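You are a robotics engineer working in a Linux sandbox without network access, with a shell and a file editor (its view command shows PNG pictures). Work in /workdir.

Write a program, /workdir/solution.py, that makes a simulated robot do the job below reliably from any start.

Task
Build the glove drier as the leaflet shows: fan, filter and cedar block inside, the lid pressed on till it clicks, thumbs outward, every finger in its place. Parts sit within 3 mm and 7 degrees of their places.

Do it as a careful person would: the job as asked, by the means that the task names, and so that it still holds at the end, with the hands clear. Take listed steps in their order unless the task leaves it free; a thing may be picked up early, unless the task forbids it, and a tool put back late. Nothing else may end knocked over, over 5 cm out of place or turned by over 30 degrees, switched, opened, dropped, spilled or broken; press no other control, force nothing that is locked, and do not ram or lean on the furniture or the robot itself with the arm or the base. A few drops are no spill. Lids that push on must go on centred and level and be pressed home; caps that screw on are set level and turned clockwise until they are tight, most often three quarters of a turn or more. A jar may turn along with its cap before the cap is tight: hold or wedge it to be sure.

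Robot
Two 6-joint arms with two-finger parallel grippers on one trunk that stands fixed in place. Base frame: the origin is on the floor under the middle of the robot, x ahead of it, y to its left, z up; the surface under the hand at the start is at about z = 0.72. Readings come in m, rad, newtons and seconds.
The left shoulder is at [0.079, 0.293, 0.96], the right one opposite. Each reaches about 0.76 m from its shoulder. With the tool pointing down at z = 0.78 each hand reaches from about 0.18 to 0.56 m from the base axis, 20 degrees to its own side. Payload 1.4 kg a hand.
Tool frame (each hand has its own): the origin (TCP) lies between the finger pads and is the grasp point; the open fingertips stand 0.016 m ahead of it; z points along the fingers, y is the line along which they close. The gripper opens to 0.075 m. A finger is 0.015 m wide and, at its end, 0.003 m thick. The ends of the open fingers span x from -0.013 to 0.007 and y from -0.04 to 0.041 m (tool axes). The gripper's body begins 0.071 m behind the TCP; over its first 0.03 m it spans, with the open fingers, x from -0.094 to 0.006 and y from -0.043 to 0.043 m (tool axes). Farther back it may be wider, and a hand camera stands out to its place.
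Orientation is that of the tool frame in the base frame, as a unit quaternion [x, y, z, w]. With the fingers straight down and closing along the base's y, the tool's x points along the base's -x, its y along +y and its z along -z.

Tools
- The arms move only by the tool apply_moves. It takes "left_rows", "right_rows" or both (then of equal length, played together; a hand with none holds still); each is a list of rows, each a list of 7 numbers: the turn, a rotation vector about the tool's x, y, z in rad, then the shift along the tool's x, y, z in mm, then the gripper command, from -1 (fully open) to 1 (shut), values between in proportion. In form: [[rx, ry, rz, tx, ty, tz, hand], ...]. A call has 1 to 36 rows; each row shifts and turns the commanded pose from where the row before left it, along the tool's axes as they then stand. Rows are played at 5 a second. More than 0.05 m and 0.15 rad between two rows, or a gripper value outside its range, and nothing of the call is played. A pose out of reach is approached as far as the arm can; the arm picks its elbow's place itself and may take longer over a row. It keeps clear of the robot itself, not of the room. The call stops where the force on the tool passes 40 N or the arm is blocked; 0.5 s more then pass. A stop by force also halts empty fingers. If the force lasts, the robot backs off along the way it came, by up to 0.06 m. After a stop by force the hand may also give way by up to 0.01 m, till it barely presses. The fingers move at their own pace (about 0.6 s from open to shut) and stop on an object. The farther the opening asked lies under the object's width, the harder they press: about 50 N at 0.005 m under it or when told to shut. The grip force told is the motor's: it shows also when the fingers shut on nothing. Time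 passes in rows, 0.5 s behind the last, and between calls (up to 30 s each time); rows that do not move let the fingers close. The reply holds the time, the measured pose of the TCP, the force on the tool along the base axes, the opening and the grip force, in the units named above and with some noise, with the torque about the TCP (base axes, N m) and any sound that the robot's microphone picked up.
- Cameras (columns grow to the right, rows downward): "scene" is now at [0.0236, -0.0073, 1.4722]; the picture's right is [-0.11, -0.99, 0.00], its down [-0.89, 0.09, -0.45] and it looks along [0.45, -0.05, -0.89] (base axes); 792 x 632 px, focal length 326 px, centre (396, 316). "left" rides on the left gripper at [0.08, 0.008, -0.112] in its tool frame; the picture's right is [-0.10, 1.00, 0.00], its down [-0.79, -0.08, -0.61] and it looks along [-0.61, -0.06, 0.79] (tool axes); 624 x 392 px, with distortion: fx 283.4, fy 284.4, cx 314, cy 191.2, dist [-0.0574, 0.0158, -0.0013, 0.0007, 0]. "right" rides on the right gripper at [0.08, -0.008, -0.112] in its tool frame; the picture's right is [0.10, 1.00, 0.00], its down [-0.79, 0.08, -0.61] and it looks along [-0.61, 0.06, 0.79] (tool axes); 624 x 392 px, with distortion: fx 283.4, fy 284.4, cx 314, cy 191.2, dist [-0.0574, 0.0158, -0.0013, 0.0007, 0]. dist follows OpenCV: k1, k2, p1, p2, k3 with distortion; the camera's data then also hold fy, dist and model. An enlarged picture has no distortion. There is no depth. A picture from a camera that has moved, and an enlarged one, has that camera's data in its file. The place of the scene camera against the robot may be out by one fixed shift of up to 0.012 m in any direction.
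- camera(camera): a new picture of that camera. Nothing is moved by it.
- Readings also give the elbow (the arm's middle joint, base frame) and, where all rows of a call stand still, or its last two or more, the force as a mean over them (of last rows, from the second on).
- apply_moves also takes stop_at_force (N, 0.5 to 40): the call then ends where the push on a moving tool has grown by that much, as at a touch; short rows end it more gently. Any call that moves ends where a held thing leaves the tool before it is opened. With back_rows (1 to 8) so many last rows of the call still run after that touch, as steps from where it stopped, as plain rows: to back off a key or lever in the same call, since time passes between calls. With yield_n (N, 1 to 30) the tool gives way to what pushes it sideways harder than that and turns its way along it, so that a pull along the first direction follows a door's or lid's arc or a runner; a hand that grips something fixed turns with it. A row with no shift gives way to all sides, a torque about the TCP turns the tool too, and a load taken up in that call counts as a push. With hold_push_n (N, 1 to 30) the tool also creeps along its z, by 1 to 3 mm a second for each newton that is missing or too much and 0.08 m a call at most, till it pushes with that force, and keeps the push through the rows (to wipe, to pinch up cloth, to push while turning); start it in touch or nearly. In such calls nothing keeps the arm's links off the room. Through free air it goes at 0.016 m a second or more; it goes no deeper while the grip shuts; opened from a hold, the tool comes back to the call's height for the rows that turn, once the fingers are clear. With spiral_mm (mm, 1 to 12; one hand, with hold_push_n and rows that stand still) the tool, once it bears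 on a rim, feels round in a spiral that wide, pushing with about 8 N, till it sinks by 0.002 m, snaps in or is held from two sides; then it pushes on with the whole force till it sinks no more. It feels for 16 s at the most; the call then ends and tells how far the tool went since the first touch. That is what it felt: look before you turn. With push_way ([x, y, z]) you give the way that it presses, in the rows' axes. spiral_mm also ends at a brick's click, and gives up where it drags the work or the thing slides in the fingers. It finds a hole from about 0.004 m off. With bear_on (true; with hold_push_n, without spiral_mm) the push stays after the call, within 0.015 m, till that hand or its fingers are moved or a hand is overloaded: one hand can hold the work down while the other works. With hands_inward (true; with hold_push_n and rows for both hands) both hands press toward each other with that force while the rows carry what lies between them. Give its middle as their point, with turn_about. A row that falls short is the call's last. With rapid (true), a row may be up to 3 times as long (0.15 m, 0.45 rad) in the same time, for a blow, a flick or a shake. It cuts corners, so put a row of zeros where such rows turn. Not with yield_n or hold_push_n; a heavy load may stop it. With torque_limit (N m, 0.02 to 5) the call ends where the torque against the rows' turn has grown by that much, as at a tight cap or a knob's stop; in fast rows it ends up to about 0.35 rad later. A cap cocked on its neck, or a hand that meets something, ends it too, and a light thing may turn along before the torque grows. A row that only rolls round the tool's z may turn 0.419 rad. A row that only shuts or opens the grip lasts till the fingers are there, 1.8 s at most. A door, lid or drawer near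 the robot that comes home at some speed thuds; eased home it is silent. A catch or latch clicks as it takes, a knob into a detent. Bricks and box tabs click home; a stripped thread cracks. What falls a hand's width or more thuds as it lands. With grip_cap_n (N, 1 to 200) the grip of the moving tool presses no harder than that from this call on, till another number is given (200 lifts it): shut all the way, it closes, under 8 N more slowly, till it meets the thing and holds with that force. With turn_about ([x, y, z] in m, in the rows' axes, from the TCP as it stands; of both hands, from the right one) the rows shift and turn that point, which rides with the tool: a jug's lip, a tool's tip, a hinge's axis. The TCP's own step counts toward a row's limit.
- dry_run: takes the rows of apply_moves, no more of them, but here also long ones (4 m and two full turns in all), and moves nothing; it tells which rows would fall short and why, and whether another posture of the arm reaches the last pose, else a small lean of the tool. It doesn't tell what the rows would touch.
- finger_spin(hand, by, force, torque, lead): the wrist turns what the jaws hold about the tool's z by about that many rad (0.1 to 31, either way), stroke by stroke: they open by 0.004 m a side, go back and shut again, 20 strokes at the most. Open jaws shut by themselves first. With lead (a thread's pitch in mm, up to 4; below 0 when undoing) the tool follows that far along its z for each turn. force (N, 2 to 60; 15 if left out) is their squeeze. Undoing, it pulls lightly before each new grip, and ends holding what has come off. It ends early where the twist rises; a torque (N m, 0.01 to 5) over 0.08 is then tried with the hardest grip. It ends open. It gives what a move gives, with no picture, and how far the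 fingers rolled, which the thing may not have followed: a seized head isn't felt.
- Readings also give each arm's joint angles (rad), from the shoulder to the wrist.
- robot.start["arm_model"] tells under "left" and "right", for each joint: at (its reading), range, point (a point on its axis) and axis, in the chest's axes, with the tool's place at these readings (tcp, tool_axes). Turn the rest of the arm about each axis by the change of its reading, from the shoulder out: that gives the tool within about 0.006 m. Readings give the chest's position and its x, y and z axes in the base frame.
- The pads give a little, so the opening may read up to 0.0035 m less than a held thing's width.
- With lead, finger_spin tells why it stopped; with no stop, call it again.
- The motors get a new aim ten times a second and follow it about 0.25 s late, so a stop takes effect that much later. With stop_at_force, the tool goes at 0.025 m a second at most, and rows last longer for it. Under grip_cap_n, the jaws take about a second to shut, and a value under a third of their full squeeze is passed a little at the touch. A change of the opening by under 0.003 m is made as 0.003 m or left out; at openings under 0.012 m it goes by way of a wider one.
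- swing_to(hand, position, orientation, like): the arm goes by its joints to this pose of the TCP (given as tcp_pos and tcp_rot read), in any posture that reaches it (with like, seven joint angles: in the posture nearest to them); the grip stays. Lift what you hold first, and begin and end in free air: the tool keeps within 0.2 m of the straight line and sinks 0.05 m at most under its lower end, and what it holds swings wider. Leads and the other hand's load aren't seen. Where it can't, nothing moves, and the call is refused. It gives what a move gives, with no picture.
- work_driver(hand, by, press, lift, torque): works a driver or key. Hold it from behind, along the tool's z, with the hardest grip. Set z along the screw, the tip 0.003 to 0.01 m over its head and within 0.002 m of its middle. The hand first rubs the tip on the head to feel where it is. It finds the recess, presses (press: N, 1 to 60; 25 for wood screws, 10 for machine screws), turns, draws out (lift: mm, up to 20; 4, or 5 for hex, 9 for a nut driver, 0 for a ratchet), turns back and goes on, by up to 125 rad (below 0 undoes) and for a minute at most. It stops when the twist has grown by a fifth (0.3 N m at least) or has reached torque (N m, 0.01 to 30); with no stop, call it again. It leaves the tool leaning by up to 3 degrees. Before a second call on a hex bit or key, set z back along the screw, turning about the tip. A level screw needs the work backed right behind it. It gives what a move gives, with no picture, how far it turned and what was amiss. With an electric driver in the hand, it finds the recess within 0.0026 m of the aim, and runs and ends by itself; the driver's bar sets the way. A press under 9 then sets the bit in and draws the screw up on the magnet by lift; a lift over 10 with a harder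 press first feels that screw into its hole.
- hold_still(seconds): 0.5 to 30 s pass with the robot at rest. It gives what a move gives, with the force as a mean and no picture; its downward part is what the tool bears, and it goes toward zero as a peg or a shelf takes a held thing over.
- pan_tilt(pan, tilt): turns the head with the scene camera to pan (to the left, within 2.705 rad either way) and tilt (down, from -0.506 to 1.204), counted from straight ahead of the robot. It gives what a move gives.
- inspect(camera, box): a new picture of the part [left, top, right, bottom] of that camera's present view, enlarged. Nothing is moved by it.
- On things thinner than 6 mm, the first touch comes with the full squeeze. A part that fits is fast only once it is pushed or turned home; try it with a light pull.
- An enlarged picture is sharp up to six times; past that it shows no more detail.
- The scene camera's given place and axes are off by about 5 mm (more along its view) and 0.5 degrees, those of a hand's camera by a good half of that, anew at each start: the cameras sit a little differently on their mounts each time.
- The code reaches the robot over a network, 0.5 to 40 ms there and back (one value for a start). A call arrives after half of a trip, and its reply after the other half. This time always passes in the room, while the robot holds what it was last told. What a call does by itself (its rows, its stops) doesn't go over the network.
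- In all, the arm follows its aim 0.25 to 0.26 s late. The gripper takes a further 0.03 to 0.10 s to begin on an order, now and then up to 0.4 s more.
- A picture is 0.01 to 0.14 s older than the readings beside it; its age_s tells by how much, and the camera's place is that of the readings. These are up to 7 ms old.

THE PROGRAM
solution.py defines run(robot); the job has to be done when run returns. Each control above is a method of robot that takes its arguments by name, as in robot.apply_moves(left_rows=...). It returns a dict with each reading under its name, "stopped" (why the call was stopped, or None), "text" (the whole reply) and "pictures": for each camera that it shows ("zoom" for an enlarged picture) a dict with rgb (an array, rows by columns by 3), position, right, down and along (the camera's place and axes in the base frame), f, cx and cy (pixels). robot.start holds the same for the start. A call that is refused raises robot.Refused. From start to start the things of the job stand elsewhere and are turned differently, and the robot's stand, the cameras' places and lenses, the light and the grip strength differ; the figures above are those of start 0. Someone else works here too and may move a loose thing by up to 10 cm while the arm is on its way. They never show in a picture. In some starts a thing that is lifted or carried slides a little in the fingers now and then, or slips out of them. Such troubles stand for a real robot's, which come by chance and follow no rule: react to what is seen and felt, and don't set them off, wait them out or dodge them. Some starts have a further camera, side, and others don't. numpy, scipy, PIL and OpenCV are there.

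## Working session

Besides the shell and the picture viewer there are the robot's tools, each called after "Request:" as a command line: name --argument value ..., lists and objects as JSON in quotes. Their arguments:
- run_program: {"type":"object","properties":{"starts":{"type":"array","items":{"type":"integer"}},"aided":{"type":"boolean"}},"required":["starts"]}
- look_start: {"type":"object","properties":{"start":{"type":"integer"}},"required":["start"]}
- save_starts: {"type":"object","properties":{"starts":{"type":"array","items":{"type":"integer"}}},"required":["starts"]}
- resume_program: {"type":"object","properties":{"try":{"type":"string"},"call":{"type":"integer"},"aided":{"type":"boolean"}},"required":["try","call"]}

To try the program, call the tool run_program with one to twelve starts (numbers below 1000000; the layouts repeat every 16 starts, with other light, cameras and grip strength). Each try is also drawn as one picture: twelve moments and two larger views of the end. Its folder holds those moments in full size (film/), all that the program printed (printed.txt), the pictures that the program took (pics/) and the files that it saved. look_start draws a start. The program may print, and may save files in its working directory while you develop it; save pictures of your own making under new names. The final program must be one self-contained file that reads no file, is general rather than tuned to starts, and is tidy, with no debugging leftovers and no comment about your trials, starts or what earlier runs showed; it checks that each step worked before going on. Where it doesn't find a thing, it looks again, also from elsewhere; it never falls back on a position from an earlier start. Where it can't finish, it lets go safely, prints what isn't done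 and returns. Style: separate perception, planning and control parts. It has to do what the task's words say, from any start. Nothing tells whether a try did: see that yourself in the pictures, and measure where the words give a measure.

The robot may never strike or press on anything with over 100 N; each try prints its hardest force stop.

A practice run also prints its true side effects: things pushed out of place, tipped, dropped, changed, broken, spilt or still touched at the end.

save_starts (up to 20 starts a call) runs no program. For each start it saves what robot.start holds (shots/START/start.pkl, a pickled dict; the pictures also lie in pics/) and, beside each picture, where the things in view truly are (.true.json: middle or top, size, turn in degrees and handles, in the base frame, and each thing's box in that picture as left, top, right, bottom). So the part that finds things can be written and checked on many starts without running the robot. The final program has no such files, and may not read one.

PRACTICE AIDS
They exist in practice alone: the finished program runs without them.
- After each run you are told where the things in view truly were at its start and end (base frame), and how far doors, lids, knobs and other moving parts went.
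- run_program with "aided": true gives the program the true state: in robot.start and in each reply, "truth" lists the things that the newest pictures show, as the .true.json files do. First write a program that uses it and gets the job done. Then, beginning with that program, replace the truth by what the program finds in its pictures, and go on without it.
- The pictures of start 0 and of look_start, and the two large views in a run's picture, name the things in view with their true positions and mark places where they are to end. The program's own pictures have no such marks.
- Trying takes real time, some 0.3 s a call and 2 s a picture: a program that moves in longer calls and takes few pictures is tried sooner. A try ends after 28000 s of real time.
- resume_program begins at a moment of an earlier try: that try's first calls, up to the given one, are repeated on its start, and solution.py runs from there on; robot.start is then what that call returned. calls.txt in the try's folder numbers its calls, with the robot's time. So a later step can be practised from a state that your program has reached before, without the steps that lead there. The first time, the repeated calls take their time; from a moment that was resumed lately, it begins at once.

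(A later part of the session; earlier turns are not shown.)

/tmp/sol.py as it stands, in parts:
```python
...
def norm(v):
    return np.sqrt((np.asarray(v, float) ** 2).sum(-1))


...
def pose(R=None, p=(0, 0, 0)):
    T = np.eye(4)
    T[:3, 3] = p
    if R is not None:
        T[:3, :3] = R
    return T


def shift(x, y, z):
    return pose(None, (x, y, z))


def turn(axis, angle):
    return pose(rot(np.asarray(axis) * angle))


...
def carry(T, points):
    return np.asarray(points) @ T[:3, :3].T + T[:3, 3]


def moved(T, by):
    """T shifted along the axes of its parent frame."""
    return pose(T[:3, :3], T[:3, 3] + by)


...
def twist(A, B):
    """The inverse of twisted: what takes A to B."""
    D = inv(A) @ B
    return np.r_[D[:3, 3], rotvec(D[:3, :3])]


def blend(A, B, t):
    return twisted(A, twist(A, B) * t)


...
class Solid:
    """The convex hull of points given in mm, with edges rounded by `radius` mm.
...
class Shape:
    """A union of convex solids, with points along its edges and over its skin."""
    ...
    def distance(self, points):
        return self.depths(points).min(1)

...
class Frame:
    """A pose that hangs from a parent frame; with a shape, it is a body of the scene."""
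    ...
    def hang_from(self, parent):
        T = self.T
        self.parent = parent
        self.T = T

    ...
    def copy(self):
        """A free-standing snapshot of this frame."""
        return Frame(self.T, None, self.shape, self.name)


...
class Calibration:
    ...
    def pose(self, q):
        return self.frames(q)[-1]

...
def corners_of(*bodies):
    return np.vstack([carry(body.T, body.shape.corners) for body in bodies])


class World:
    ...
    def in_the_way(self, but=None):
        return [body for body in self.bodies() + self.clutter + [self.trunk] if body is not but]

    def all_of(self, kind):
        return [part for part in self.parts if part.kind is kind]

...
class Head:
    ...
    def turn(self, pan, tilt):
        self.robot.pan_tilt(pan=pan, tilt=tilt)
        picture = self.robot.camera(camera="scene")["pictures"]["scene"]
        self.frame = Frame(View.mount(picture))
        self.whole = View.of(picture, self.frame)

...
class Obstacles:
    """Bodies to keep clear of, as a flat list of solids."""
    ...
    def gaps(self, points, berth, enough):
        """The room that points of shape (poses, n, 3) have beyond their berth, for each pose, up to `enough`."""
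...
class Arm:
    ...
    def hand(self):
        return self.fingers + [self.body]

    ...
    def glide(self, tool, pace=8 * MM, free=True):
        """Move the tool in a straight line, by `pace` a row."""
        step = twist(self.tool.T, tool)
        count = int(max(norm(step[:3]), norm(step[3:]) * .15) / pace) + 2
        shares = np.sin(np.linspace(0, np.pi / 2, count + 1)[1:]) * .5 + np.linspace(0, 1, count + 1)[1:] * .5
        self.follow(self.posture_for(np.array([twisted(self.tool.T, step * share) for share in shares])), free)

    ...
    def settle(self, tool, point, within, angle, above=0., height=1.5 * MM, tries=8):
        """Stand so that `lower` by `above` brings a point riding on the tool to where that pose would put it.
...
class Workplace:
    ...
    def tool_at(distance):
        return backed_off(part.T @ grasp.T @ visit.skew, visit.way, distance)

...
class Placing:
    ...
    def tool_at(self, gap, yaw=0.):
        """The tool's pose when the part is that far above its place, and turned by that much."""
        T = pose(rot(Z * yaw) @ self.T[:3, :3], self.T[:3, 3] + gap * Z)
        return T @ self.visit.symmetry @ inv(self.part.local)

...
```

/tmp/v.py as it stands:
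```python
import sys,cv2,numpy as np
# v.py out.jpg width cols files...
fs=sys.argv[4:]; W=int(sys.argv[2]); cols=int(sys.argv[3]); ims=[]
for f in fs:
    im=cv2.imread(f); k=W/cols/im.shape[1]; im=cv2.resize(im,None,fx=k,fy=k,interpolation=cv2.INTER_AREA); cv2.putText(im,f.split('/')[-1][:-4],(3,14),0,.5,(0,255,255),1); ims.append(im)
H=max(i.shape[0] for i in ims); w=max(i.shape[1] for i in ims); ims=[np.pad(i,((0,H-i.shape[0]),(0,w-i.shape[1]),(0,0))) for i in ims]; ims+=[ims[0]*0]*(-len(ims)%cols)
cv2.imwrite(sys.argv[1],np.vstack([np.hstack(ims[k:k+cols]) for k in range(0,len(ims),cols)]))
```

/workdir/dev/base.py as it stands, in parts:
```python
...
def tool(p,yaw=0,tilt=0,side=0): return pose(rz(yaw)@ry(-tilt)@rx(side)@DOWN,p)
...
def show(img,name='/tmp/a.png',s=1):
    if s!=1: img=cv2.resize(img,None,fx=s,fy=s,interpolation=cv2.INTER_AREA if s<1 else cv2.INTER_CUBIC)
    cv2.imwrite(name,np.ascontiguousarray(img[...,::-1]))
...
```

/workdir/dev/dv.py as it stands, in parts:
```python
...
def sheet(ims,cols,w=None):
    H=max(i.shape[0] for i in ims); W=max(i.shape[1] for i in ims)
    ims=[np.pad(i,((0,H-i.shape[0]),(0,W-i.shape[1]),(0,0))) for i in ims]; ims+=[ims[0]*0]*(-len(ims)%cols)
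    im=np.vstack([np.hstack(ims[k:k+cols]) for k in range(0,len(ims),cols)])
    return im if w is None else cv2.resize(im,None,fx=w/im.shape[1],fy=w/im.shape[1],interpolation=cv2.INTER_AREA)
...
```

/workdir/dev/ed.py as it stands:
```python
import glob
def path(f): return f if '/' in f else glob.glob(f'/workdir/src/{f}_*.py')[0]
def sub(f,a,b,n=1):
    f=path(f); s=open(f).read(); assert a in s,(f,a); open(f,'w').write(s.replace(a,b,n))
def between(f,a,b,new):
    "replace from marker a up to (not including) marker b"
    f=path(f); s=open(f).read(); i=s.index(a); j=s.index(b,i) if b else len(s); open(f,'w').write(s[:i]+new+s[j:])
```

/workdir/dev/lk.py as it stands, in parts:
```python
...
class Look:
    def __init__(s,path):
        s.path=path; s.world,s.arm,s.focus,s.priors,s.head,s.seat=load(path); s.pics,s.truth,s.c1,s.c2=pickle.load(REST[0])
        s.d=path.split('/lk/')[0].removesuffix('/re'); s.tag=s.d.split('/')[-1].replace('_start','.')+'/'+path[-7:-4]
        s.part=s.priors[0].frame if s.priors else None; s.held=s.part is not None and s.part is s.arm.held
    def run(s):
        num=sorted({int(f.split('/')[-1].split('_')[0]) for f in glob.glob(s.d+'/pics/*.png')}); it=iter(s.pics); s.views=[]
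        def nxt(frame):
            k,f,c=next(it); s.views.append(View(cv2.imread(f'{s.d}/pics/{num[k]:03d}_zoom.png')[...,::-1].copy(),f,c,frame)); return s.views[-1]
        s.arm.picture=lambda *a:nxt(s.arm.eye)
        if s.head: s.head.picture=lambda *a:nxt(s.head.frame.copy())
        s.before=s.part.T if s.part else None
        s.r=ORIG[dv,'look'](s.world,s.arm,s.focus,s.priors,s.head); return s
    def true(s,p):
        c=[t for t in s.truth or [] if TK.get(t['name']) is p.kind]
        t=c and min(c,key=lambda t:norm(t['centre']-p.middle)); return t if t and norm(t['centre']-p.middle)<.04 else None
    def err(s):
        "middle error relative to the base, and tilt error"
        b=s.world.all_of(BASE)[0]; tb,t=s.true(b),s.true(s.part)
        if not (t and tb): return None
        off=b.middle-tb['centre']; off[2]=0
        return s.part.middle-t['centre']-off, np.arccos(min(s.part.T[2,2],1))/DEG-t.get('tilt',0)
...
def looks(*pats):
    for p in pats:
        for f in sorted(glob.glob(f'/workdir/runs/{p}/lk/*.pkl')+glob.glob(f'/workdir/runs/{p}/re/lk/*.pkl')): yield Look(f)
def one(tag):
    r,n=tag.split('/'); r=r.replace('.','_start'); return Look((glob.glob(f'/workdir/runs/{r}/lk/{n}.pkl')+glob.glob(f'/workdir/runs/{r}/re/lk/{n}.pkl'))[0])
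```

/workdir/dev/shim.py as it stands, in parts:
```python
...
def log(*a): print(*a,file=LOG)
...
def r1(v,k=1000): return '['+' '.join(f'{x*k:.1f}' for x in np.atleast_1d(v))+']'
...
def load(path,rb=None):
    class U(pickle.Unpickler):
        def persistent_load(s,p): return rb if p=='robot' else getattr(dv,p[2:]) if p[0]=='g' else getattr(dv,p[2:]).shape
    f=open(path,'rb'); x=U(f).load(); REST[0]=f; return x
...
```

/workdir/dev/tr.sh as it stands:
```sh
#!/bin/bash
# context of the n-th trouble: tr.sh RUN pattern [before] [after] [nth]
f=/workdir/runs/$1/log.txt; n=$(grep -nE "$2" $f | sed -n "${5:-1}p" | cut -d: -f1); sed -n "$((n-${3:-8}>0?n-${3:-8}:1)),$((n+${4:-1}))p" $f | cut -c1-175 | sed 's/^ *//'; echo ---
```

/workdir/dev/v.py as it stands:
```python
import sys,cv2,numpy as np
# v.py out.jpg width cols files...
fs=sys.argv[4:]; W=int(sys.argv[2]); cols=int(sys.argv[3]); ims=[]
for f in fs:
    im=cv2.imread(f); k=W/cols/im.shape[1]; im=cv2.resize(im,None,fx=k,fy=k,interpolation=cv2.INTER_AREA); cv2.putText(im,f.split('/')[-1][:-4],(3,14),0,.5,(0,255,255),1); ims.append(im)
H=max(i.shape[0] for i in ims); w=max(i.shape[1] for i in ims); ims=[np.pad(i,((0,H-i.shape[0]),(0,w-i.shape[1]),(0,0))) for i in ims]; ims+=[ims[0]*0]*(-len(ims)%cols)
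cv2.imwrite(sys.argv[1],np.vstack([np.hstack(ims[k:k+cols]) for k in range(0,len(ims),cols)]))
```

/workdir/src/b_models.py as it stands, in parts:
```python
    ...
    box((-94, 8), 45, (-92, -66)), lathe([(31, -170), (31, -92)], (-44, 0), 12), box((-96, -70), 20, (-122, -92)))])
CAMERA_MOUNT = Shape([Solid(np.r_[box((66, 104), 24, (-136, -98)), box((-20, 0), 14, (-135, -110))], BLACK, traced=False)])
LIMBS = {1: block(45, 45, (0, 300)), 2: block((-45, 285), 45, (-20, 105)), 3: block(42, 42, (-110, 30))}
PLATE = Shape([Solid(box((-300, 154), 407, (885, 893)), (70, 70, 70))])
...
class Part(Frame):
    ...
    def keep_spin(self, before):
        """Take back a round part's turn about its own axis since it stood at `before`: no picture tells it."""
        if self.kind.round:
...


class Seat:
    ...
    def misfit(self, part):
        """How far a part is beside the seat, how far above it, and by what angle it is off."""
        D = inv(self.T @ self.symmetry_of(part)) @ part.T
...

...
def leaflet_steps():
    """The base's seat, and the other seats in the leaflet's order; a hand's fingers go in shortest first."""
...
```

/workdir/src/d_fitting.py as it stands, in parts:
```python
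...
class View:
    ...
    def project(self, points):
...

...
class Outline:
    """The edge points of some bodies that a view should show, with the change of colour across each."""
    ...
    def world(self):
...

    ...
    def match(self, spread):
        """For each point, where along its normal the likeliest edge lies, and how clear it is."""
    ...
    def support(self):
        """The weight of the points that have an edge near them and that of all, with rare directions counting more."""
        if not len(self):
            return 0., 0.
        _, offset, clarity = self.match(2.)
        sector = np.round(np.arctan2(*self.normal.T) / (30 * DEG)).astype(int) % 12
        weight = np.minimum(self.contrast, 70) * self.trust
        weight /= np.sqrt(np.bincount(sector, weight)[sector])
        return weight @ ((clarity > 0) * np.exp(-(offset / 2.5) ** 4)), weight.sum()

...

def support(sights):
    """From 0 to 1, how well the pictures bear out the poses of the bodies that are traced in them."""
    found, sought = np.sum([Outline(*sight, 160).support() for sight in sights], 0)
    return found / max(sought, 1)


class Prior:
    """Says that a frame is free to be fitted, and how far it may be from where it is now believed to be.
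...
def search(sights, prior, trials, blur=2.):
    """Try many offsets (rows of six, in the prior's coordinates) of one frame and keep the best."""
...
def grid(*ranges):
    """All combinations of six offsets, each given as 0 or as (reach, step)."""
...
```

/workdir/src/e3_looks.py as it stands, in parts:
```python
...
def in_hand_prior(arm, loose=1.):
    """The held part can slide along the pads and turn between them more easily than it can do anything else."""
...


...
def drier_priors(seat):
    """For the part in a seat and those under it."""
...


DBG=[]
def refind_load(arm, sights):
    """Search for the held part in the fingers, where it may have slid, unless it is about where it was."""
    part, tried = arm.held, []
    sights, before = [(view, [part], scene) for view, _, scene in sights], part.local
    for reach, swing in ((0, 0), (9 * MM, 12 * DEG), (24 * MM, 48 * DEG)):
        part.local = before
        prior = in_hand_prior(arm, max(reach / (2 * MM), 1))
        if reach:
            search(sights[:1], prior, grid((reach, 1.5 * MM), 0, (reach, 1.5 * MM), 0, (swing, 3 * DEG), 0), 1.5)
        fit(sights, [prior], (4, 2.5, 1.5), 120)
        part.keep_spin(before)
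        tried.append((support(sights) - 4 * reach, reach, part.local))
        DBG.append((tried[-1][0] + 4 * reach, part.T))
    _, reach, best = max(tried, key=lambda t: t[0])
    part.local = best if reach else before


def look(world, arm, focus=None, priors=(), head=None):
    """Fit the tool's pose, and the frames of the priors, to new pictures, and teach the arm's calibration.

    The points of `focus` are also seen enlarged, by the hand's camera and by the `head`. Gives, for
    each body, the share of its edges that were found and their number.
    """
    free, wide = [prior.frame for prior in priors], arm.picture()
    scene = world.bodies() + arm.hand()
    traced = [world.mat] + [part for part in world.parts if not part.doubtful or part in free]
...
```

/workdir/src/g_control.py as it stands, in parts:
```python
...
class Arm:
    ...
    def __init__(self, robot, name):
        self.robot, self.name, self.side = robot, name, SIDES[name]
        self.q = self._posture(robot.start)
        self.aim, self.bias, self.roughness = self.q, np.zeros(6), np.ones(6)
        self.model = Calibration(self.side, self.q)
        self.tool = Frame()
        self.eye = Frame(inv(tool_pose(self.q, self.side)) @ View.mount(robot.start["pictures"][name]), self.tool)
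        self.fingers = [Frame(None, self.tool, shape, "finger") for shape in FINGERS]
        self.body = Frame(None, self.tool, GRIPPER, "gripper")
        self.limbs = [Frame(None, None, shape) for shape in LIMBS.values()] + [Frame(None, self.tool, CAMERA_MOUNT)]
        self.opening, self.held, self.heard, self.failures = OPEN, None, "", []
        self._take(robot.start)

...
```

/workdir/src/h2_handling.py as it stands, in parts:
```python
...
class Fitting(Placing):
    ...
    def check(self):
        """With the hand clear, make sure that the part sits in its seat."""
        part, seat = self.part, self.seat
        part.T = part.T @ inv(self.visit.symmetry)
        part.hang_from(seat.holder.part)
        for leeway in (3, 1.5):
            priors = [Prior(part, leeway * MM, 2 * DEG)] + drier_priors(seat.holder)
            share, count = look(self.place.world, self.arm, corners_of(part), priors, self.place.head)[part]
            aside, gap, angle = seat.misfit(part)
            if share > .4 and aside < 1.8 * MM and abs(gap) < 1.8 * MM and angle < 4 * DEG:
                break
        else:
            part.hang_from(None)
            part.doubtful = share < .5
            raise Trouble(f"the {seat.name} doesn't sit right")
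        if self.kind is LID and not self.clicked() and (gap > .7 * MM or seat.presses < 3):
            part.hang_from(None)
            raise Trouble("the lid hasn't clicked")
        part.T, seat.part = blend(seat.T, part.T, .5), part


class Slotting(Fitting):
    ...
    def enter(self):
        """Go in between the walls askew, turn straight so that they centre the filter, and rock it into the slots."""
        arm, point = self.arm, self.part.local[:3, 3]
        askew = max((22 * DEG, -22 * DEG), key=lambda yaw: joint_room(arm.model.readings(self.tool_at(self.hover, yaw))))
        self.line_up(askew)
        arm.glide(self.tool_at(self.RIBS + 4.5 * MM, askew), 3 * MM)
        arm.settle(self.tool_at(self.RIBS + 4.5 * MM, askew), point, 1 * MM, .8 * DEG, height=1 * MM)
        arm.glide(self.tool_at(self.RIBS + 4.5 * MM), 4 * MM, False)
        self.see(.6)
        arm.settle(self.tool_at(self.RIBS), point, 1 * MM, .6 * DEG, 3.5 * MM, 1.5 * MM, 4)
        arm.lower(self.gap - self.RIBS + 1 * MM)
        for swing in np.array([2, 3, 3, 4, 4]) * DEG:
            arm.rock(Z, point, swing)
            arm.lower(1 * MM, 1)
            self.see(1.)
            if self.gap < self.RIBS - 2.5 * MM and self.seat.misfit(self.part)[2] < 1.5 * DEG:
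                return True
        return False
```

```bash
cd /workdir; python3 - <<'E'
import sys; sys.path.insert(0,'dev')
from ed import *
sub('d',"""        _, offset, clarity = self.match(2.)
        sector""","""        _, offset, clarity = self.match(2.5)
        sector""")
sub('d',"np.exp(-(offset / 2.5) ** 4))","np.exp(-(offset / (1.6 + .35 * MM * self.pixels_per_m)) ** 4))")
sub('d',"""def support(sights):
    \"\"\"From 0 to 1, how well the pictures bear out the poses of the bodies that are traced in them.\"\"\"
    found, sought = np.sum([Outline(*sight, 160).support() for sight in sights], 0)
    return found / max(sought, 1)
""","""def support(sights):
    \"\"\"How much of the traced bodies' outlines is found in the pictures, and how much of them should show.\"\"\"
    return np.sum([Outline(*sight, 160).support() for sight in sights], 0)
""")
between('e3',"DBG=[]","def look(",'''def refind_load(arm, sights, others):
    """Search for the held part in the fingers, where it may have slid, unless it is about where it was."""
    part, best, chosen, usual = arm.held, 0, None, None
    sights, before = [(view, [part], scene) for view, _, scene in sights], part.local
    for reach, swing in ((0, 0), (9 * MM, 12 * DEG), (24 * MM, 48 * DEG)):
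        part.local = before
        prior = in_hand_prior(arm, max(reach / (2 * MM), 1))
        if reach:
            search(sights[::2], prior, grid((reach, 1.5 * MM), 0, (reach, 1.5 * MM), 0, (swing, 3 * DEG), 0), 2.5)
        fit(sights, [prior], (6, 4, 2.5, 1.5), 120)
        part.keep_spin(before)
        found, sought = support(sights)
        usual = usual or max(sought, 1)
        merit = found / max(sought, .8 * usual) - (.06 + 4 * reach if reach else 0)
        pinched = part.shape.distance(carry(inv(part.local), box(3 * MM, 0, (-5 * MM, 12 * MM)))).min() < 3 * MM
        if chosen is None or merit > best and pinched and others.gaps(carry(arm.tool.T, arm.load())[None], 0., 0.)[0] > -3 * MM:
            best, chosen = merit, part.local if reach else before
        if best > .75:
            break
    part.local = chosen


''')
sub('e3',"refind_load(arm, sights)\n        priors","refind_load(arm, sights, Obstacles(world.in_the_way(but=arm.held)))\n        priors")
sub('b',"""CAMERA_MOUNT = Shape([Solid(np.r_[box((66, 104), 24, (-136, -98)), box((-20, 0), 14, (-135, -110))], BLACK, traced=False)])
""","""CAMERA_MOUNT = Shape([Solid(np.r_[box((66, 104), 24, (-136, -98)), box((-20, 0), 14, (-135, -110))], BLACK, traced=False)])
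""")
E
cat > /tmp/t.py <<'E'
import sys; sys.path.insert(0,'/workdir/dev')
from lk import *
ims=[]
for t in ('031.56/140','031.64/174','031.64/177','031.62/060'):
    l=one(t).run(); v=l.views[2]; im=v.image.copy(); print(l.arm.name,l.arm.eye.local[:3,3])
    for b in l.arm.hand()+l.arm.limbs[-1:]:
        for s in b.shape.solids: cv2.polylines(im,[cv2.convexHull(v.project(carry(b.T,s.corners)).astype(np.int32))],True,(255,0,0),1)
    ims.append(im)
show(sheet(ims,4,1800),'/tmp/a.jpg')
E
python3 /tmp/t.py
```

```text
right [ 0.0798 -0.0085 -0.1123]
right [ 0.0799 -0.0045 -0.1103]
right [ 0.0799 -0.0045 -0.1103]
right [ 0.0838 -0.01   -0.1138]
```

View /tmp/a.jpg

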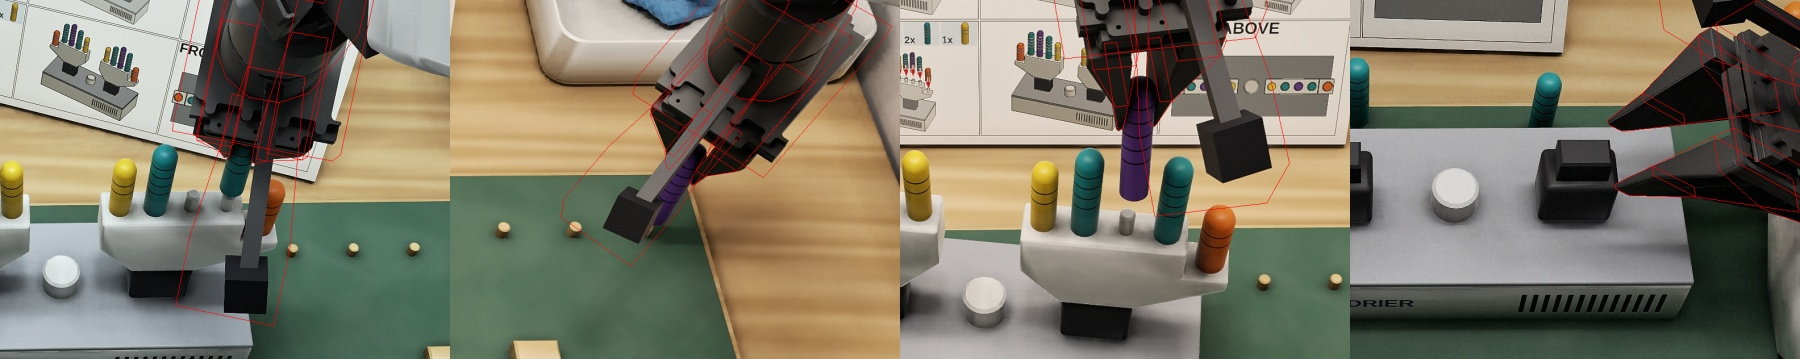

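```bash
cd /workdir; python3 - <<'E'
import sys; sys.path.insert(0,'dev')
from ed import *
sub('b',"""LIMBS = {""","""CAMERA = Shape([Solid(points, BLACK, traced=False) for points in (
    box(13, 13, (-26, -1)), np.r_[box(6, 5, 5) + (0, 0, -13), box(6, 5, 5) + (0, 83, 51)])])
LIMBS = {""")
sub('g',"Frame(None, self.tool, CAMERA_MOUNT)]","Frame(None, self.eye, CAMERA)]")
sub('dev/lk.py',"        s.part=s.priors","        s.arm.limbs[-1]=Frame(None,s.arm.eye,CAMERA)\n        s.part=s.priors")
E
python3 /tmp/t.py >/dev/null; python3 dev/v.py /tmp/b.jpg 1300 1 /tmp/a.jpg
```

```text
(no output)
```

View /tmp/b.jpg

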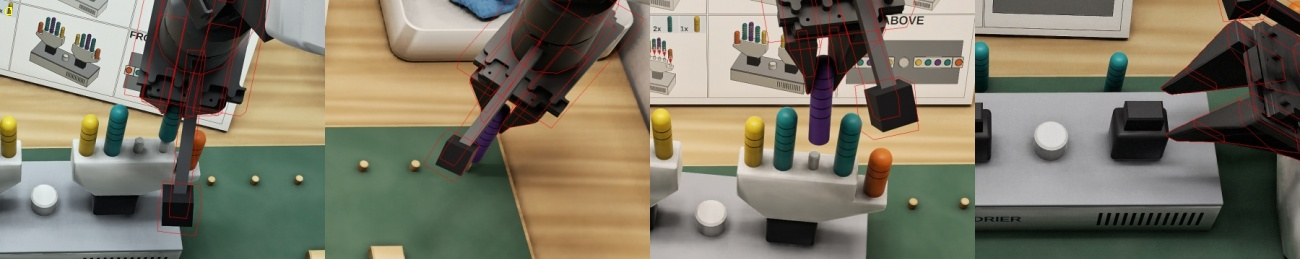

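```bash
cd /workdir; cat > dev/slide.py <<'E'
import sys,os; os.environ['OMP_NUM_THREADS']='1'; sys.path.insert(0,'/workdir/dev')
from lk import *
from multiprocessing import Pool
cv2.setNumThreads(1)
def job(f):
    l=Look(f)
    if not l.held or ('start54' in f and int(f[-7:-4])>32): return
    e0=l.err()
    if e0 is None or norm(e0[0])>.004: return
    l.run(); ref=l.part.local; out=[(norm(l.err()[0])*1e3,l.err()[1])]
    for dz,a in ((.004,0),(.009,0),(.002,.17)) if int(f[-7:-4])%3==0 else ():
        l=Look(f); up=l.arm.tool.T[2,:3]*[1,0,1]; l.part.local=moved(turn(Y,a)@ref,up*dz); l.priors[0]=in_hand_prior(l.arm); l.run()
        d=twist(ref,l.part.local); out.append((norm(d[:3])*1e3,norm(d[3:5])/DEG))
    return l.tag,'tube' if l.part.kind.round and l.part.kind is not FAN else l.part.name[:5],out
R=[r for r in Pool(2).map(job,sorted(sum([glob.glob(f'/workdir/runs/{p}/lk/*.pkl')+glob.glob(f'/workdir/runs/{p}/re/lk/*.pkl') for p in sys.argv[1].split(',')],[])),8) if r]
for k in sorted({r[1] for r in R}):
    S=[r for r in R if r[1]==k]; print(k,len(S),np.percentile(np.abs([r[2][0] for r in S]),[50,90],0).T.round(1).tolist(),'bad:',*[f'{r[0][4:]}:{r[2][0][0]:.0f}/{r[2][0][1]:.0f}' for r in S if r[2][0][0]>3.5 or abs(r[2][0][1])>3.5][:8])
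    S=[r for r in S if len(r[2])>1]
    for j in (1,2,3): print('   ',j,f'{sum(r[2][j][0]<1.5 for r in S)}/{len(S)}',*[f'{r[0][4:]}:{r[2][j][0]:.0f}/{r[2][j][1]:.0f}' for r in S if r[2][j][0]>=1.5][:8])
E
time python3 dev/slide.py '031*'
```

```text
cedar 22 [[1.4, 2.7], [1.8, 2.6]] bad: 64/024:4/1
    1 6/6
    2 2/6 56/015:13/4 62/015:9/0 64/024:2/1 64/030:7/19
    3 6/6
fan 12 [[1.3, 2.0], [1.7, 2.1]] bad:
    1 4/4
    2 4/4
    3 4/4
filte 42 [[1.7, 2.9], [0.4, 0.9]] bad:
    1 9/14 54/027:3/1 64/048:4/2 64/054:2/1 64/057:3/1 64/060:2/1
    2 8/14 54/024:2/1 54/027:7/5 56/030:4/3 64/048:6/3 64/051:6/4 64/060:7/4
    3 9/14 54/027:3/1 64/048:2/1 64/051:2/1 64/057:3/1 64/060:3/1
palm 29 [[1.0, 1.6], [0.5, 1.0]] bad:
    1 9/9
    2 8/9 62/078:6/4
    3 9/9
tube 100 [[1.2, 2.5], [0.6, 1.7]] bad: 64/125:4/-0 64/181:6/-6
    1 29/33 56/081:2/1 56/111:2/1 62/156:2/1 64/174:2/0
    2 18/33 56/081:3/7 56/090:8/3 56/111:9/1 56/138:9/1 62/093:9/2 62/108:10/0 62/114:9/1 62/156:9/0
    3 30/33 62/156:2/2 64/126:5/5 64/141:2/3
wrist 25 [[1.3, 2.1], [0.5, 1.0]] bad:
    1 8/9 56/063:4/3
    2 3/9 56/051:9/7 56/063:8/6 62/048:8/0 62/057:5/3 64/090:11/1 64/093:7/1
    3 8/9 56/063:4/6
real	6m12.090s
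user	11m57.181s
sys	0m4.248s
```

```bash
cd /workdir; cat > dev/slips.py <<'E'
# true motion of parts in the fingers while the grip is shut: slips.py glob
import sys; sys.path.insert(0,'/workdir/dev')
from shim import *
for d in sorted(glob.glob('/workdir/runs/'+sys.argv[1])):
    L=pickle.load(open(d+'/log.pkl','rb')); last={}; prev={}; out=[]
    for n,(name,k,r) in enumerate(L):
        last.update(r)
        if 'left the tool' in str(r.get('stopped')): out.append(f"[t={r['clock']:.0f} OUT]")
        if not (r.get('pictures') and r.get('truth')): continue
        for h in ('left','right'):
            if last[h+'_finger_force']<5: prev.pop(h,0); continue
            T=pose(Rotation.from_quat(last[h+'_tcp_rot']).as_matrix(),last[h+'_tcp_pos']); t=min(r['truth'],key=lambda t:norm(np.array(t['centre'])-T[:3,3]))
            p=carry(inv(T),t['centre'])
            if norm(p)>.05: continue
            if h in prev and prev[h][0]==t['name'] and norm(p-prev[h][1])>.0035: out.append(f"t={last['clock']:.0f} {t['name'][:6]} {r1(p-prev[h][1])} tilt {prev[h][2]}>{t['tilt']};")
            prev[h]=t['name'],p,t['tilt']
    print(d[-11:],*out)
E
python3 dev/slips.py '031*' | cut -c1-900;  python3 dev/slips.py '02[4-7]*' | cut -c1-600
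```

```text
031_start54 [t=103 OUT] t=145 cedar  [1.5 -1.5 2.9] tilt 0>1; t=194 air fi [7.0 -4.7 -0.2] tilt 1>0; t=201 air fi [3.2 2.7 0.6] tilt 1>0; t=632 air fi [-6.3 2.8 2.2] tilt 1>0; t=666 air fi [6.8 -2.4 -1.3] tilt 1>1;
031_start56 t=91 cedar  [2.2 3.3 1.5] tilt 0>2; t=205 air fi [3.3 6.9 2.1] tilt 1>1; t=221 air fi [3.9 2.1 0.1] tilt 0>0; t=278 fan wh [6.4 9.8 2.6] tilt 0>0; t=380 wrist  [-2.3 11.7 1.5] tilt 0>0; t=518 drier  [4.1 0.3 0.7] tilt 1>1; t=657 little [3.4 6.7 1.2] tilt 0>2; t=697 medium [-2.1 5.3 2.4] tilt 0>1; t=740 medium [1.7 -3.7 1.4] tilt 0>4; t=876 little [-3.3 8.1 0.2] tilt 0>0; t=968 medium [2.8 2.0 -2.3] tilt 0>0; t=1004 medium [3.8 1.8 -0.6] tilt 7>7;
031_start62 t=150 air fi [-7.1 -0.5 3.5] tilt 0>2; t=217 fan wh [1.0 9.4 4.2] tilt 0>2; [t=272 OUT] t=407 wrist  [8.5 0.8 1.3] tilt 1>2; t=470 wrist  [-1.4 -2.4 3.3] tilt 1>0; t=518 drier  [4.2 3.1 6.4] tilt 0>1; t=553 drier  [4.0 1.6 -0.7] tilt 1>1; t=625 drier  [2.6 -3.3 3.0] tilt 0>0; t=722 thumb  [-4.2 2.9 -0.2] tilt 0>1; t=772 little [2.0 4.3 0.4] tilt 0>1; t=814 medium [-1.7 3.7 -0.3] tilt 1>1; t=879 medium [-1.5 5.0 1.5] tilt 1>1; t=1312 long f [-5.8 2.2 0.6] tilt 0>1;
031_start64 t=119 little [-3.3 -1.9 -3.5] tilt 0>1; t=172 medium [-7.2 -2.7 -3.0] tilt 0>1; t=220 cedar  [11.5 -3.7 2.3] tilt 0>1; t=259 cedar  [-7.5 -4.6 -4.7] tilt 0>3; t=313 air fi [-7.5 -9.9 1.5] tilt 9>1; t=322 air fi [3.7 0.6 -0.3] tilt 1>1; t=340 air fi [-3.1 1.9 -0.4] tilt 1>2; t=352 air fi [-5.1 8.4 -3.0] tilt 2>3; t=386 air fi [-0.4 -11.2 0.1] tilt 0>1; t=396 air fi [4.0 0.4 0.1] tilt 1>1; t=414 air fi [-4.5 -1.3 -0.8] tilt 1>1; t=468 air fi [-4.1 -1.1 0.2] tilt 1>3; t=503 air fi [3.6 0.2 -1.9] tilt 0>1; t=514 air fi [-3.5 0.5 -0.4] tilt 1>0; t=563 fan wh [-1.1 4.2 1.8] tilt 0>0; t=762 wrist  [11.2 -5.3 -1.8] tilt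 0>1; t=854 drier  [8.9 -1.3 -1.4] tilt 1>0; t=1171 little [-2.8 -1.2 2.5] tilt 1>1; t=1309 long f [-3.2 -7.0 -0.5] tilt 1>10; t=1349 long f [4.5 -9.2 1.0] tilt 8>1; t=1388 long f [-2.8 12.8 -3.1] tilt 1>3;
/024_start0 t=755 thumb  [-2.9 0.5 3.1] tilt 10>4;
/025_start0 t=778 little [-3.3 -3.4 1.4] tilt 0>1; t=1078 thumb  [-3.7 -0.7 0.2] tilt 1>1;
/026_start1
/026_start2
/027_start1
/027_start2 t=109 cedar  [4.0 0.7 2.0] tilt 0>5; t=315 fan wh [-0.2 5.3 -8.5] tilt 1>1; t=351 fan wh [-2.8 -19.4 0.1] tilt 0>2; t=472 wrist  [-9.7 -9.3 3.0] tilt 1>1; t=560 drier  [-13.0 -6.9 4.9] tilt 0>1; t=613 little [-2.4 3.1 -0.7] tilt 1>7;
/027_start3 t=130 cedar  [-8.2 1.1 0.7] tilt 0>5;
/027_start4
```

```bash
cd /workdir; cat > dev/slips.py <<'E'
# true motion of parts in the fingers between held looks: slips.py glob
import sys; sys.path.insert(0,'/workdir/dev')
from lk import *
for d in sorted(glob.glob('/workdir/runs/'+sys.argv[1])):
    prev=None; out=[]
    for l in looks(d.split('/')[-1]):
        t=l.held and l.true(l.part); b=l.world.all_of(BASE)[0]; tb=l.true(b)
        if not (t and tb): prev=None; continue
        p=carry(inv(l.arm.tool.T),t['centre']+(b.middle-tb['centre'])*[1,1,0])
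        if prev and norm((p-prev[0])[::2])>.003: out.append(f"{l.tag[-3:]} {l.part.name[:5]} {l.c2.split('.')[-1][:5]} {r1(p-prev[0])} t{prev[1]}>{t['tilt']};")
        prev=p,t['tilt']
    print(d[-11:],*out)
E
python3 dev/slips.py '031*' | cut -c1-900
```

```text
031_start54 034 filte _free [-3.7 2.2 -1.3] t2>3; 036 filte appro [3.0 4.5 -0.6] t2>1; 094 filte appro [13.7 -1.0 -10.1] t1>0;
031_start56
031_start62 021 filte appro [-1.1 -0.8 3.8] t0>2;
031_start64 030 cedar appro [-3.4 0.8 0.6] t0>2; 039 filte enter [4.0 2.0 -1.6] t1>2; 112 thumb appro [3.1 -0.2 -0.2] t0>2; 162 mediu line_ [2.8 1.4 1.7] t0>1; 183 long  appro [-4.8 -1.4 1.1] t8>1;
```

```bash
cd /workdir; python3 - <<'E'
import sys; sys.path.insert(0,'dev')
from ed import *
sub('e3',"((0, 0), (9 * MM, 12 * DEG), (24 * MM, 48 * DEG))","((0, 0), (12 * MM, 12 * DEG), (24 * MM, 48 * DEG))")
sub('e3',"""        if best > .75:
""","""        if best > (.7 if reach else .85):
""")
sub('e3',"(.06 + 4 * reach if reach else 0)","(.05 + 4 * reach if reach else 0)")
E
cat > /tmp/t.py <<'E'
import sys,os; os.environ['OMP_NUM_THREADS']='1'; sys.path.insert(0,'/workdir/dev')
from lk import *
from multiprocessing import Pool
cv2.setNumThreads(1)
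def job(f):
    l=Look(f)
    if 'check' not in l.c1: return
    out=[]
    for dz,dx in ((0,0),(-.004,0),(0,.006)):
        l=Look(f); p=l.part; base,steps=leaflet_steps(); c=[s for s in steps if s.kind is p.kind]
        s=min(c,key=lambda s:norm(s.local[:3,3]-p.local[:3,3])); S=max(p.kind.symmetries,key=lambda S:np.trace(inv(s.local@S)@p.local))
        seat=s.local@shift(dx,0,dz)@S; p.local=seat
        l.priors[0]=Prior(p,(.3*MM,.3*MM,2*MM),.4*DEG,pivot=np.zeros(3)); l.run(); d=twist(seat,p.local)
        out.append([l.r[p][0],norm(d[:2])*1e3,d[2]*1e3,norm(d[3:5])/DEG])
    return l.tag,'tube' if p.kind.round and p.kind is not FAN else p.name[:5],out
R=[r for r in Pool(2).map(job,sorted(glob.glob('/workdir/runs/031*/re/lk/*.pkl')),8) if r]
for k in sorted({r[1] for r in R}):
    A=np.array([r[2] for r in R if r[1]==k]); print(k,len(A),*[' '.join(f'{a:.2f}..{b:.2f}' if i==0 else f'{a:.1f}..{b:.1f}' for i,(a,b) in enumerate(zip(A[:,j].min(0),A[:,j].max(0))))+' |' for j in range(3)])
E
python3 /tmp/t.py
```

```text
cedar 6 0.68..0.95 0.1..0.4 -0.6..0.7 0.2..0.7 | 0.68..0.95 0.1..0.5 3.3..4.7 0.2..0.8 | 0.22..0.75 0.1..0.7 -5.5..-0.2 0.1..0.8 |
fan 3 0.75..0.84 0.2..0.4 -0.2..0.5 0.4..0.7 | 0.76..0.85 0.1..0.4 3.7..4.4 0.4..0.7 | 0.21..0.23 0.4..0.8 -8.0..-5.0 0.1..0.5 |
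filte 13 0.71..0.91 0.1..0.2 -1.3..0.3 0.0..0.3 | 0.70..0.94 0.1..0.2 0.3..4.0 0.0..0.4 | 0.70..0.91 0.1..0.3 -1.6..1.8 0.0..0.3 |
lid 3 0.77..0.89 0.1..0.2 -1.6..0.7 0.1..0.5 | 0.76..0.89 0.1..0.7 1.7..4.5 0.1..0.5 | 0.34..0.53 0.8..1.2 -8.7..-0.7 0.1..0.6 |
palm 6 0.65..0.84 0.1..0.5 -0.4..0.3 0.0..0.3 | 0.64..0.83 0.1..0.5 3.4..4.1 0.1..0.3 | 0.24..0.41 0.1..0.2 -1.3..0.2 0.0..0.2 |
tube 31 0.66..0.97 0.1..0.6 -0.4..1.2 0.0..0.3 | 0.67..0.97 0.1..0.6 -3.7..5.1 0.0..0.4 | 0.02..0.81 0.1..1.9 -5.6..2.8 0.1..3.3 |
wrist 8 0.73..0.92 0.0..0.4 -0.2..0.7 0.1..0.3 | 0.74..0.92 0.1..0.4 3.6..4.6 0.1..0.4 | 0.14..0.54 0.2..0.6 -4.4..6.0 0.3..1.0 |
```

```bash
cd /workdir; python3 - <<'E'
import sys; sys.path.insert(0,'dev')
from ed import *
between('h2',"        for leeway in (3, 1.5):","        else:\n            part.hang_from(None)","""        for leeway, swing, least in ((.3 * MM, .4 * DEG, .55), (3 * MM, 2 * DEG, .4)):
            priors = [Prior(part, (leeway, leeway, 2 * MM), swing, pivot=np.zeros(3))] + drier_priors(seat.holder)
            share, count = look(self.place.world, self.arm, corners_of(part), priors, self.place.head)[part]
            aside, gap, angle = seat.misfit(part)
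            if share > least and aside < 2 * MM and -3 * MM < gap < 1.9 * MM and angle < 4 * DEG:
                break
""")
sub('h2','''        """With the hand clear, make sure that the part sits in its seat."""''','''        """With the hand clear, make sure that the part sits in its seat; if it isn't seen there, find out how it stands."""''')
sub('h2',"        part.T, seat.part = blend(seat.T, part.T, .5), part","        part.T, seat.part = blend(seat.T, part.T, .3), part")
sub('h2',"""        arm.glide(self.tool_at(self.RIBS + 4.5 * MM, askew), 3 * MM)
        arm.settle(self.tool_at(self.RIBS + 4.5 * MM, askew), point, 1 * MM, .8 * DEG, height=1 * MM)
        arm.glide(self.tool_at(self.RIBS + 4.5 * MM), 4 * MM, False)
""","""        for yaw in (askew, askew * .45):
            arm.glide(self.tool_at(self.RIBS + 5.5 * MM, yaw), 3 * MM)
            arm.settle(self.tool_at(self.RIBS + 5.5 * MM, yaw), point, 1 * MM, .8 * DEG, height=1 * MM)
        arm.glide(self.tool_at(self.RIBS + 5.5 * MM), 3 * MM, False)
""")
E
dev/tr.sh 031_start62 "t=376" 4 5; dev/tr.sh 031_start62 "t=988" 4 4; cat > dev/calls.py <<'E'
# calls.py RUN t0 t1: the arm calls in that span
import sys; sys.path.insert(0,'/workdir/dev')
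from shim import *
L=pickle.load(open(f'/workdir/runs/{sys.argv[1]}/log.pkl','rb')); t0,t1=map(float,sys.argv[2:4]); t=0
for n,(name,k,r) in enumerate(L):
    t=r.get('clock',t)
    if t0<=t<=t1 and name in('apply_moves','swing_to'):
        h=k.get('hand') or ('left' if 'left_rows' in k else 'right'); rows=np.array(k.get(h+'_rows',[[0]*7]))
        print(n,f'{t:.1f}',h[0],len(rows),'d',r1(rows[:,3:6].sum(0),1),'p',r1(r[h+'_tcp_pos']),'F',r[h+'_wrist_force'],'w',r[h+'_width'],*([r[h+'_joint angles']] if len(sys.argv)>4 else []),(r['stopped'] or '')[:60],r.get('heard') or '')
E
python3 dev/calls.py 031_start62 360 377; python3 dev/calls.py 031_start62 973 989
```

```text
seated [1.2 -0.1 0.3]
== left wrist tube t=359 wrist tube@[523.2 304.2 756.4] left z[-0.3 0.0 -1.0] y[-0.0 -1.0 -0.0]  cpu 0
[44] tool 1.4/0.2 ag 0.81 0.82/320 d 1.2/1.1  e-t[-0.7 -0.3 -0.9] y96.0 t0
[45] tool 0.7/0.0 ag 0.79 0.80/320 d 0.1/0.1  e-t[-0.7 -0.3 -0.9] y96.0 t0
!! t=376 left wrist tube: the hand stays 12 mm short of the wrist tube
== left wrist tube t=381 wrist tube@[523.3 304.7 757.1] left z[0.0 -0.3 -1.0] y[1.0 0.0 0.0]  cpu 0
[46] tool 0.9/0.1 ag 0.89 0.91/320 d 0.1/0.1  e-t[-0.6 -0.4 -0.8] y96.0 t0
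[47] tool 0.4/0.1 ag 0.89 0.91/320 d 0.4/0.3  e-t[-0.8 -0.5 -0.6] y96.0 t0
[48] tool 1.3/0.1 ag 0.84 0.87/320 d 0.6/0.6  e-t[-1.1 -0.1 -0.3] y97.0 t1
[49] tool 1.5/0.1 ag 0.87 0.89/320 d 3.9/1.8 p[7.9 3.0 29.3] r[-1.7 -0.9 1.2] e-t[-0.3 0.0 -0.2] y91.0 t2
---
seated [0.4 1.2 0.4]
== right thumb t=967 thumb@[580.5 -293.2 744.0] right z[-0.3 0.0 -1.0] y[0.0 1.0 0.0]  cpu 2
[118] tool 1.3/0.4 ag 0.80 1.00/190 d 0.6/0.1  
[119] tool 0.3/0.1 ag 0.77 0.96/190 d 0.2/0.0  
!! t=988 right thumb: the hand stays 9 mm short of the thumb
== right thumb t=995 thumb@[580.1 -293.0 743.9] right z[-0.1 0.0 -1.0] y[0.0 1.0 0.0]  cpu 2
[120] tool 1.7/0.2 ag 0.85 1.00/188 d 0.3/0.1  
[121] tool 0.4/0.2 ag 0.86 1.00/196 d 0.0/0.2  
[122] tool 1.7/0.2 ag 0.71 0.62/110 d 2.0/1.6  
---
323 363.1 l 15 d [-140.4 -102.8 304.9] p [517.2 306.8 802.6] F [0.4, -0.7, 1.7] w 0.0619  
327 364.9 l 4 d [1.0 -3.0 16.6] p [523.3 306.4 788.3] F [0.4, -0.1, 1.3] w 0.0619  
328 365.6 l 1 d [-7.2 1.1 -11.2] p [523.4 307.9 792.4] F [-3.0, -0.6, 0.3] w 0.0619  
329 366.4 l 1 d [-2.3 0.4 -3.8] p [522.9 307.5 796.0] F [-3.4, 0.2, -0.4] w 0.0619  
330 367.1 l 1 d [-4.4 0.4 -3.1] p [519.3 306.6 789.1] F [3.0, 0.0, -0.7] w 0.0619  
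334 369.4 l 7 d [14.2 -3.1 43.1] p [525.1 307.9 761.5] F [-1.7, 1.3, 1.4] w 0.0619  
335 370.1 l 1 d [-7.6 2.4 -9.8] p [528.2 309.4 764.7] F [-2.4, 0.0, 0.9] w 0.0619  
336 371.1 l 1 d [5.9 -0.0 6.1] p [528.7 307.6 765.4] F [-3.0, -0.7, 0.9] w 0.0619  
337 372.1 l 1 d [-12.6 -0.2 -12.4] p [532.5 308.1 766.7] F [3.0, -0.4, -1.0] w 0.0619  
338 372.8 l 1 d [-0.1 -2.7 -0.5] p [533.5 307.2 766.2] F [3.5, -0.2, -0.7] w 0.0619  
339 373.5 l 1 d [-0.2 -1.0 -0.4] p [533.2 307.1 766.1] F [2.4, -0.3, 0.3] w 0.0619  
340 374.3 l 1 d [-0.2 -0.9 -0.4] p [533.2 307.0 766.1] F [2.7, -0.1, -1.0] w 0.0619  
341 375.0 l 1 d [-0.2 -0.9 -0.4] p [531.3 306.8 764.3] F [3.5, -0.5, -1.1] w 0.0619  
342 375.7 l 1 d [7.0 3.5 5.6] p [533.3 308.5 769.3] F [-2.8, 0.3, 0.2] w 0.0619  
918 975.4 r 22 d [-290.4 -139.3 298.2] p [575.0 -282.1 788.9] F [-2.4, -1.4, 0.7] w 0.0352  
922 977.2 r 4 d [-2.0 10.9 23.4] p [573.7 -285.5 771.7] F [0.2, -0.3, 0.2] w 0.0352  
923 978.0 r 1 d [8.8 -8.9 -25.0] p [573.7 -286.2 774.5] F [-1.5, 0.2, -0.5] w 0.0352  
924 978.7 r 1 d [-0.2 -0.7 -1.8] p [572.9 -285.8 775.7] F [-1.7, 0.1, -1.4] w 0.0352  
925 979.5 r 1 d [-5.4 3.1 12.7] p [572.6 -285.9 775.3] F [-2.7, -1.1, 0.3] w 0.0352  
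929 981.7 r 6 d [-7.5 6.3 40.1] p [577.2 -289.6 748.8] F [-0.6, 0.1, 0.8] w 0.0352  
930 982.4 r 1 d [12.2 -5.2 -12.7] p [582.5 -290.3 754.1] F [-4.0, -0.2, 1.3] w 0.0352  
931 983.1 r 1 d [-1.5 1.2 -1.7] p [582.2 -292.8 756.7] F [-4.3, -0.4, 1.1] w 0.0352  
932 983.9 r 1 d [4.0 -3.8 -6.3] p [579.9 -294.2 753.3] F [2.9, 1.2, -1.3] w 0.0352  
933 984.6 r 1 d [-9.0 8.1 14.6] p [579.2 -292.4 748.5] F [-4.3, -1.3, 0.4] w 0.0352  
934 985.3 r 1 d [6.1 -8.8 -18.9] p [579.0 -291.6 749.6] F [-0.6, -0.7, -0.6] w 0.0352  
935 986.1 r 1 d [-5.3 4.9 10.8] p [579.6 -290.0 750.7] F [-1.4, -1.3, 0.4] w 0.0352  
936 986.8 r 1 d [5.2 -3.9 -7.5] p [574.9 -293.2 743.9] F [2.6, 0.3, -2.5] w 0.0352  
937 987.5 r 1 d [4.1 -0.9 -5.5] p [575.6 -294.1 744.6] F [-0.1, 0.6, -1.7] w 0.0352  
```

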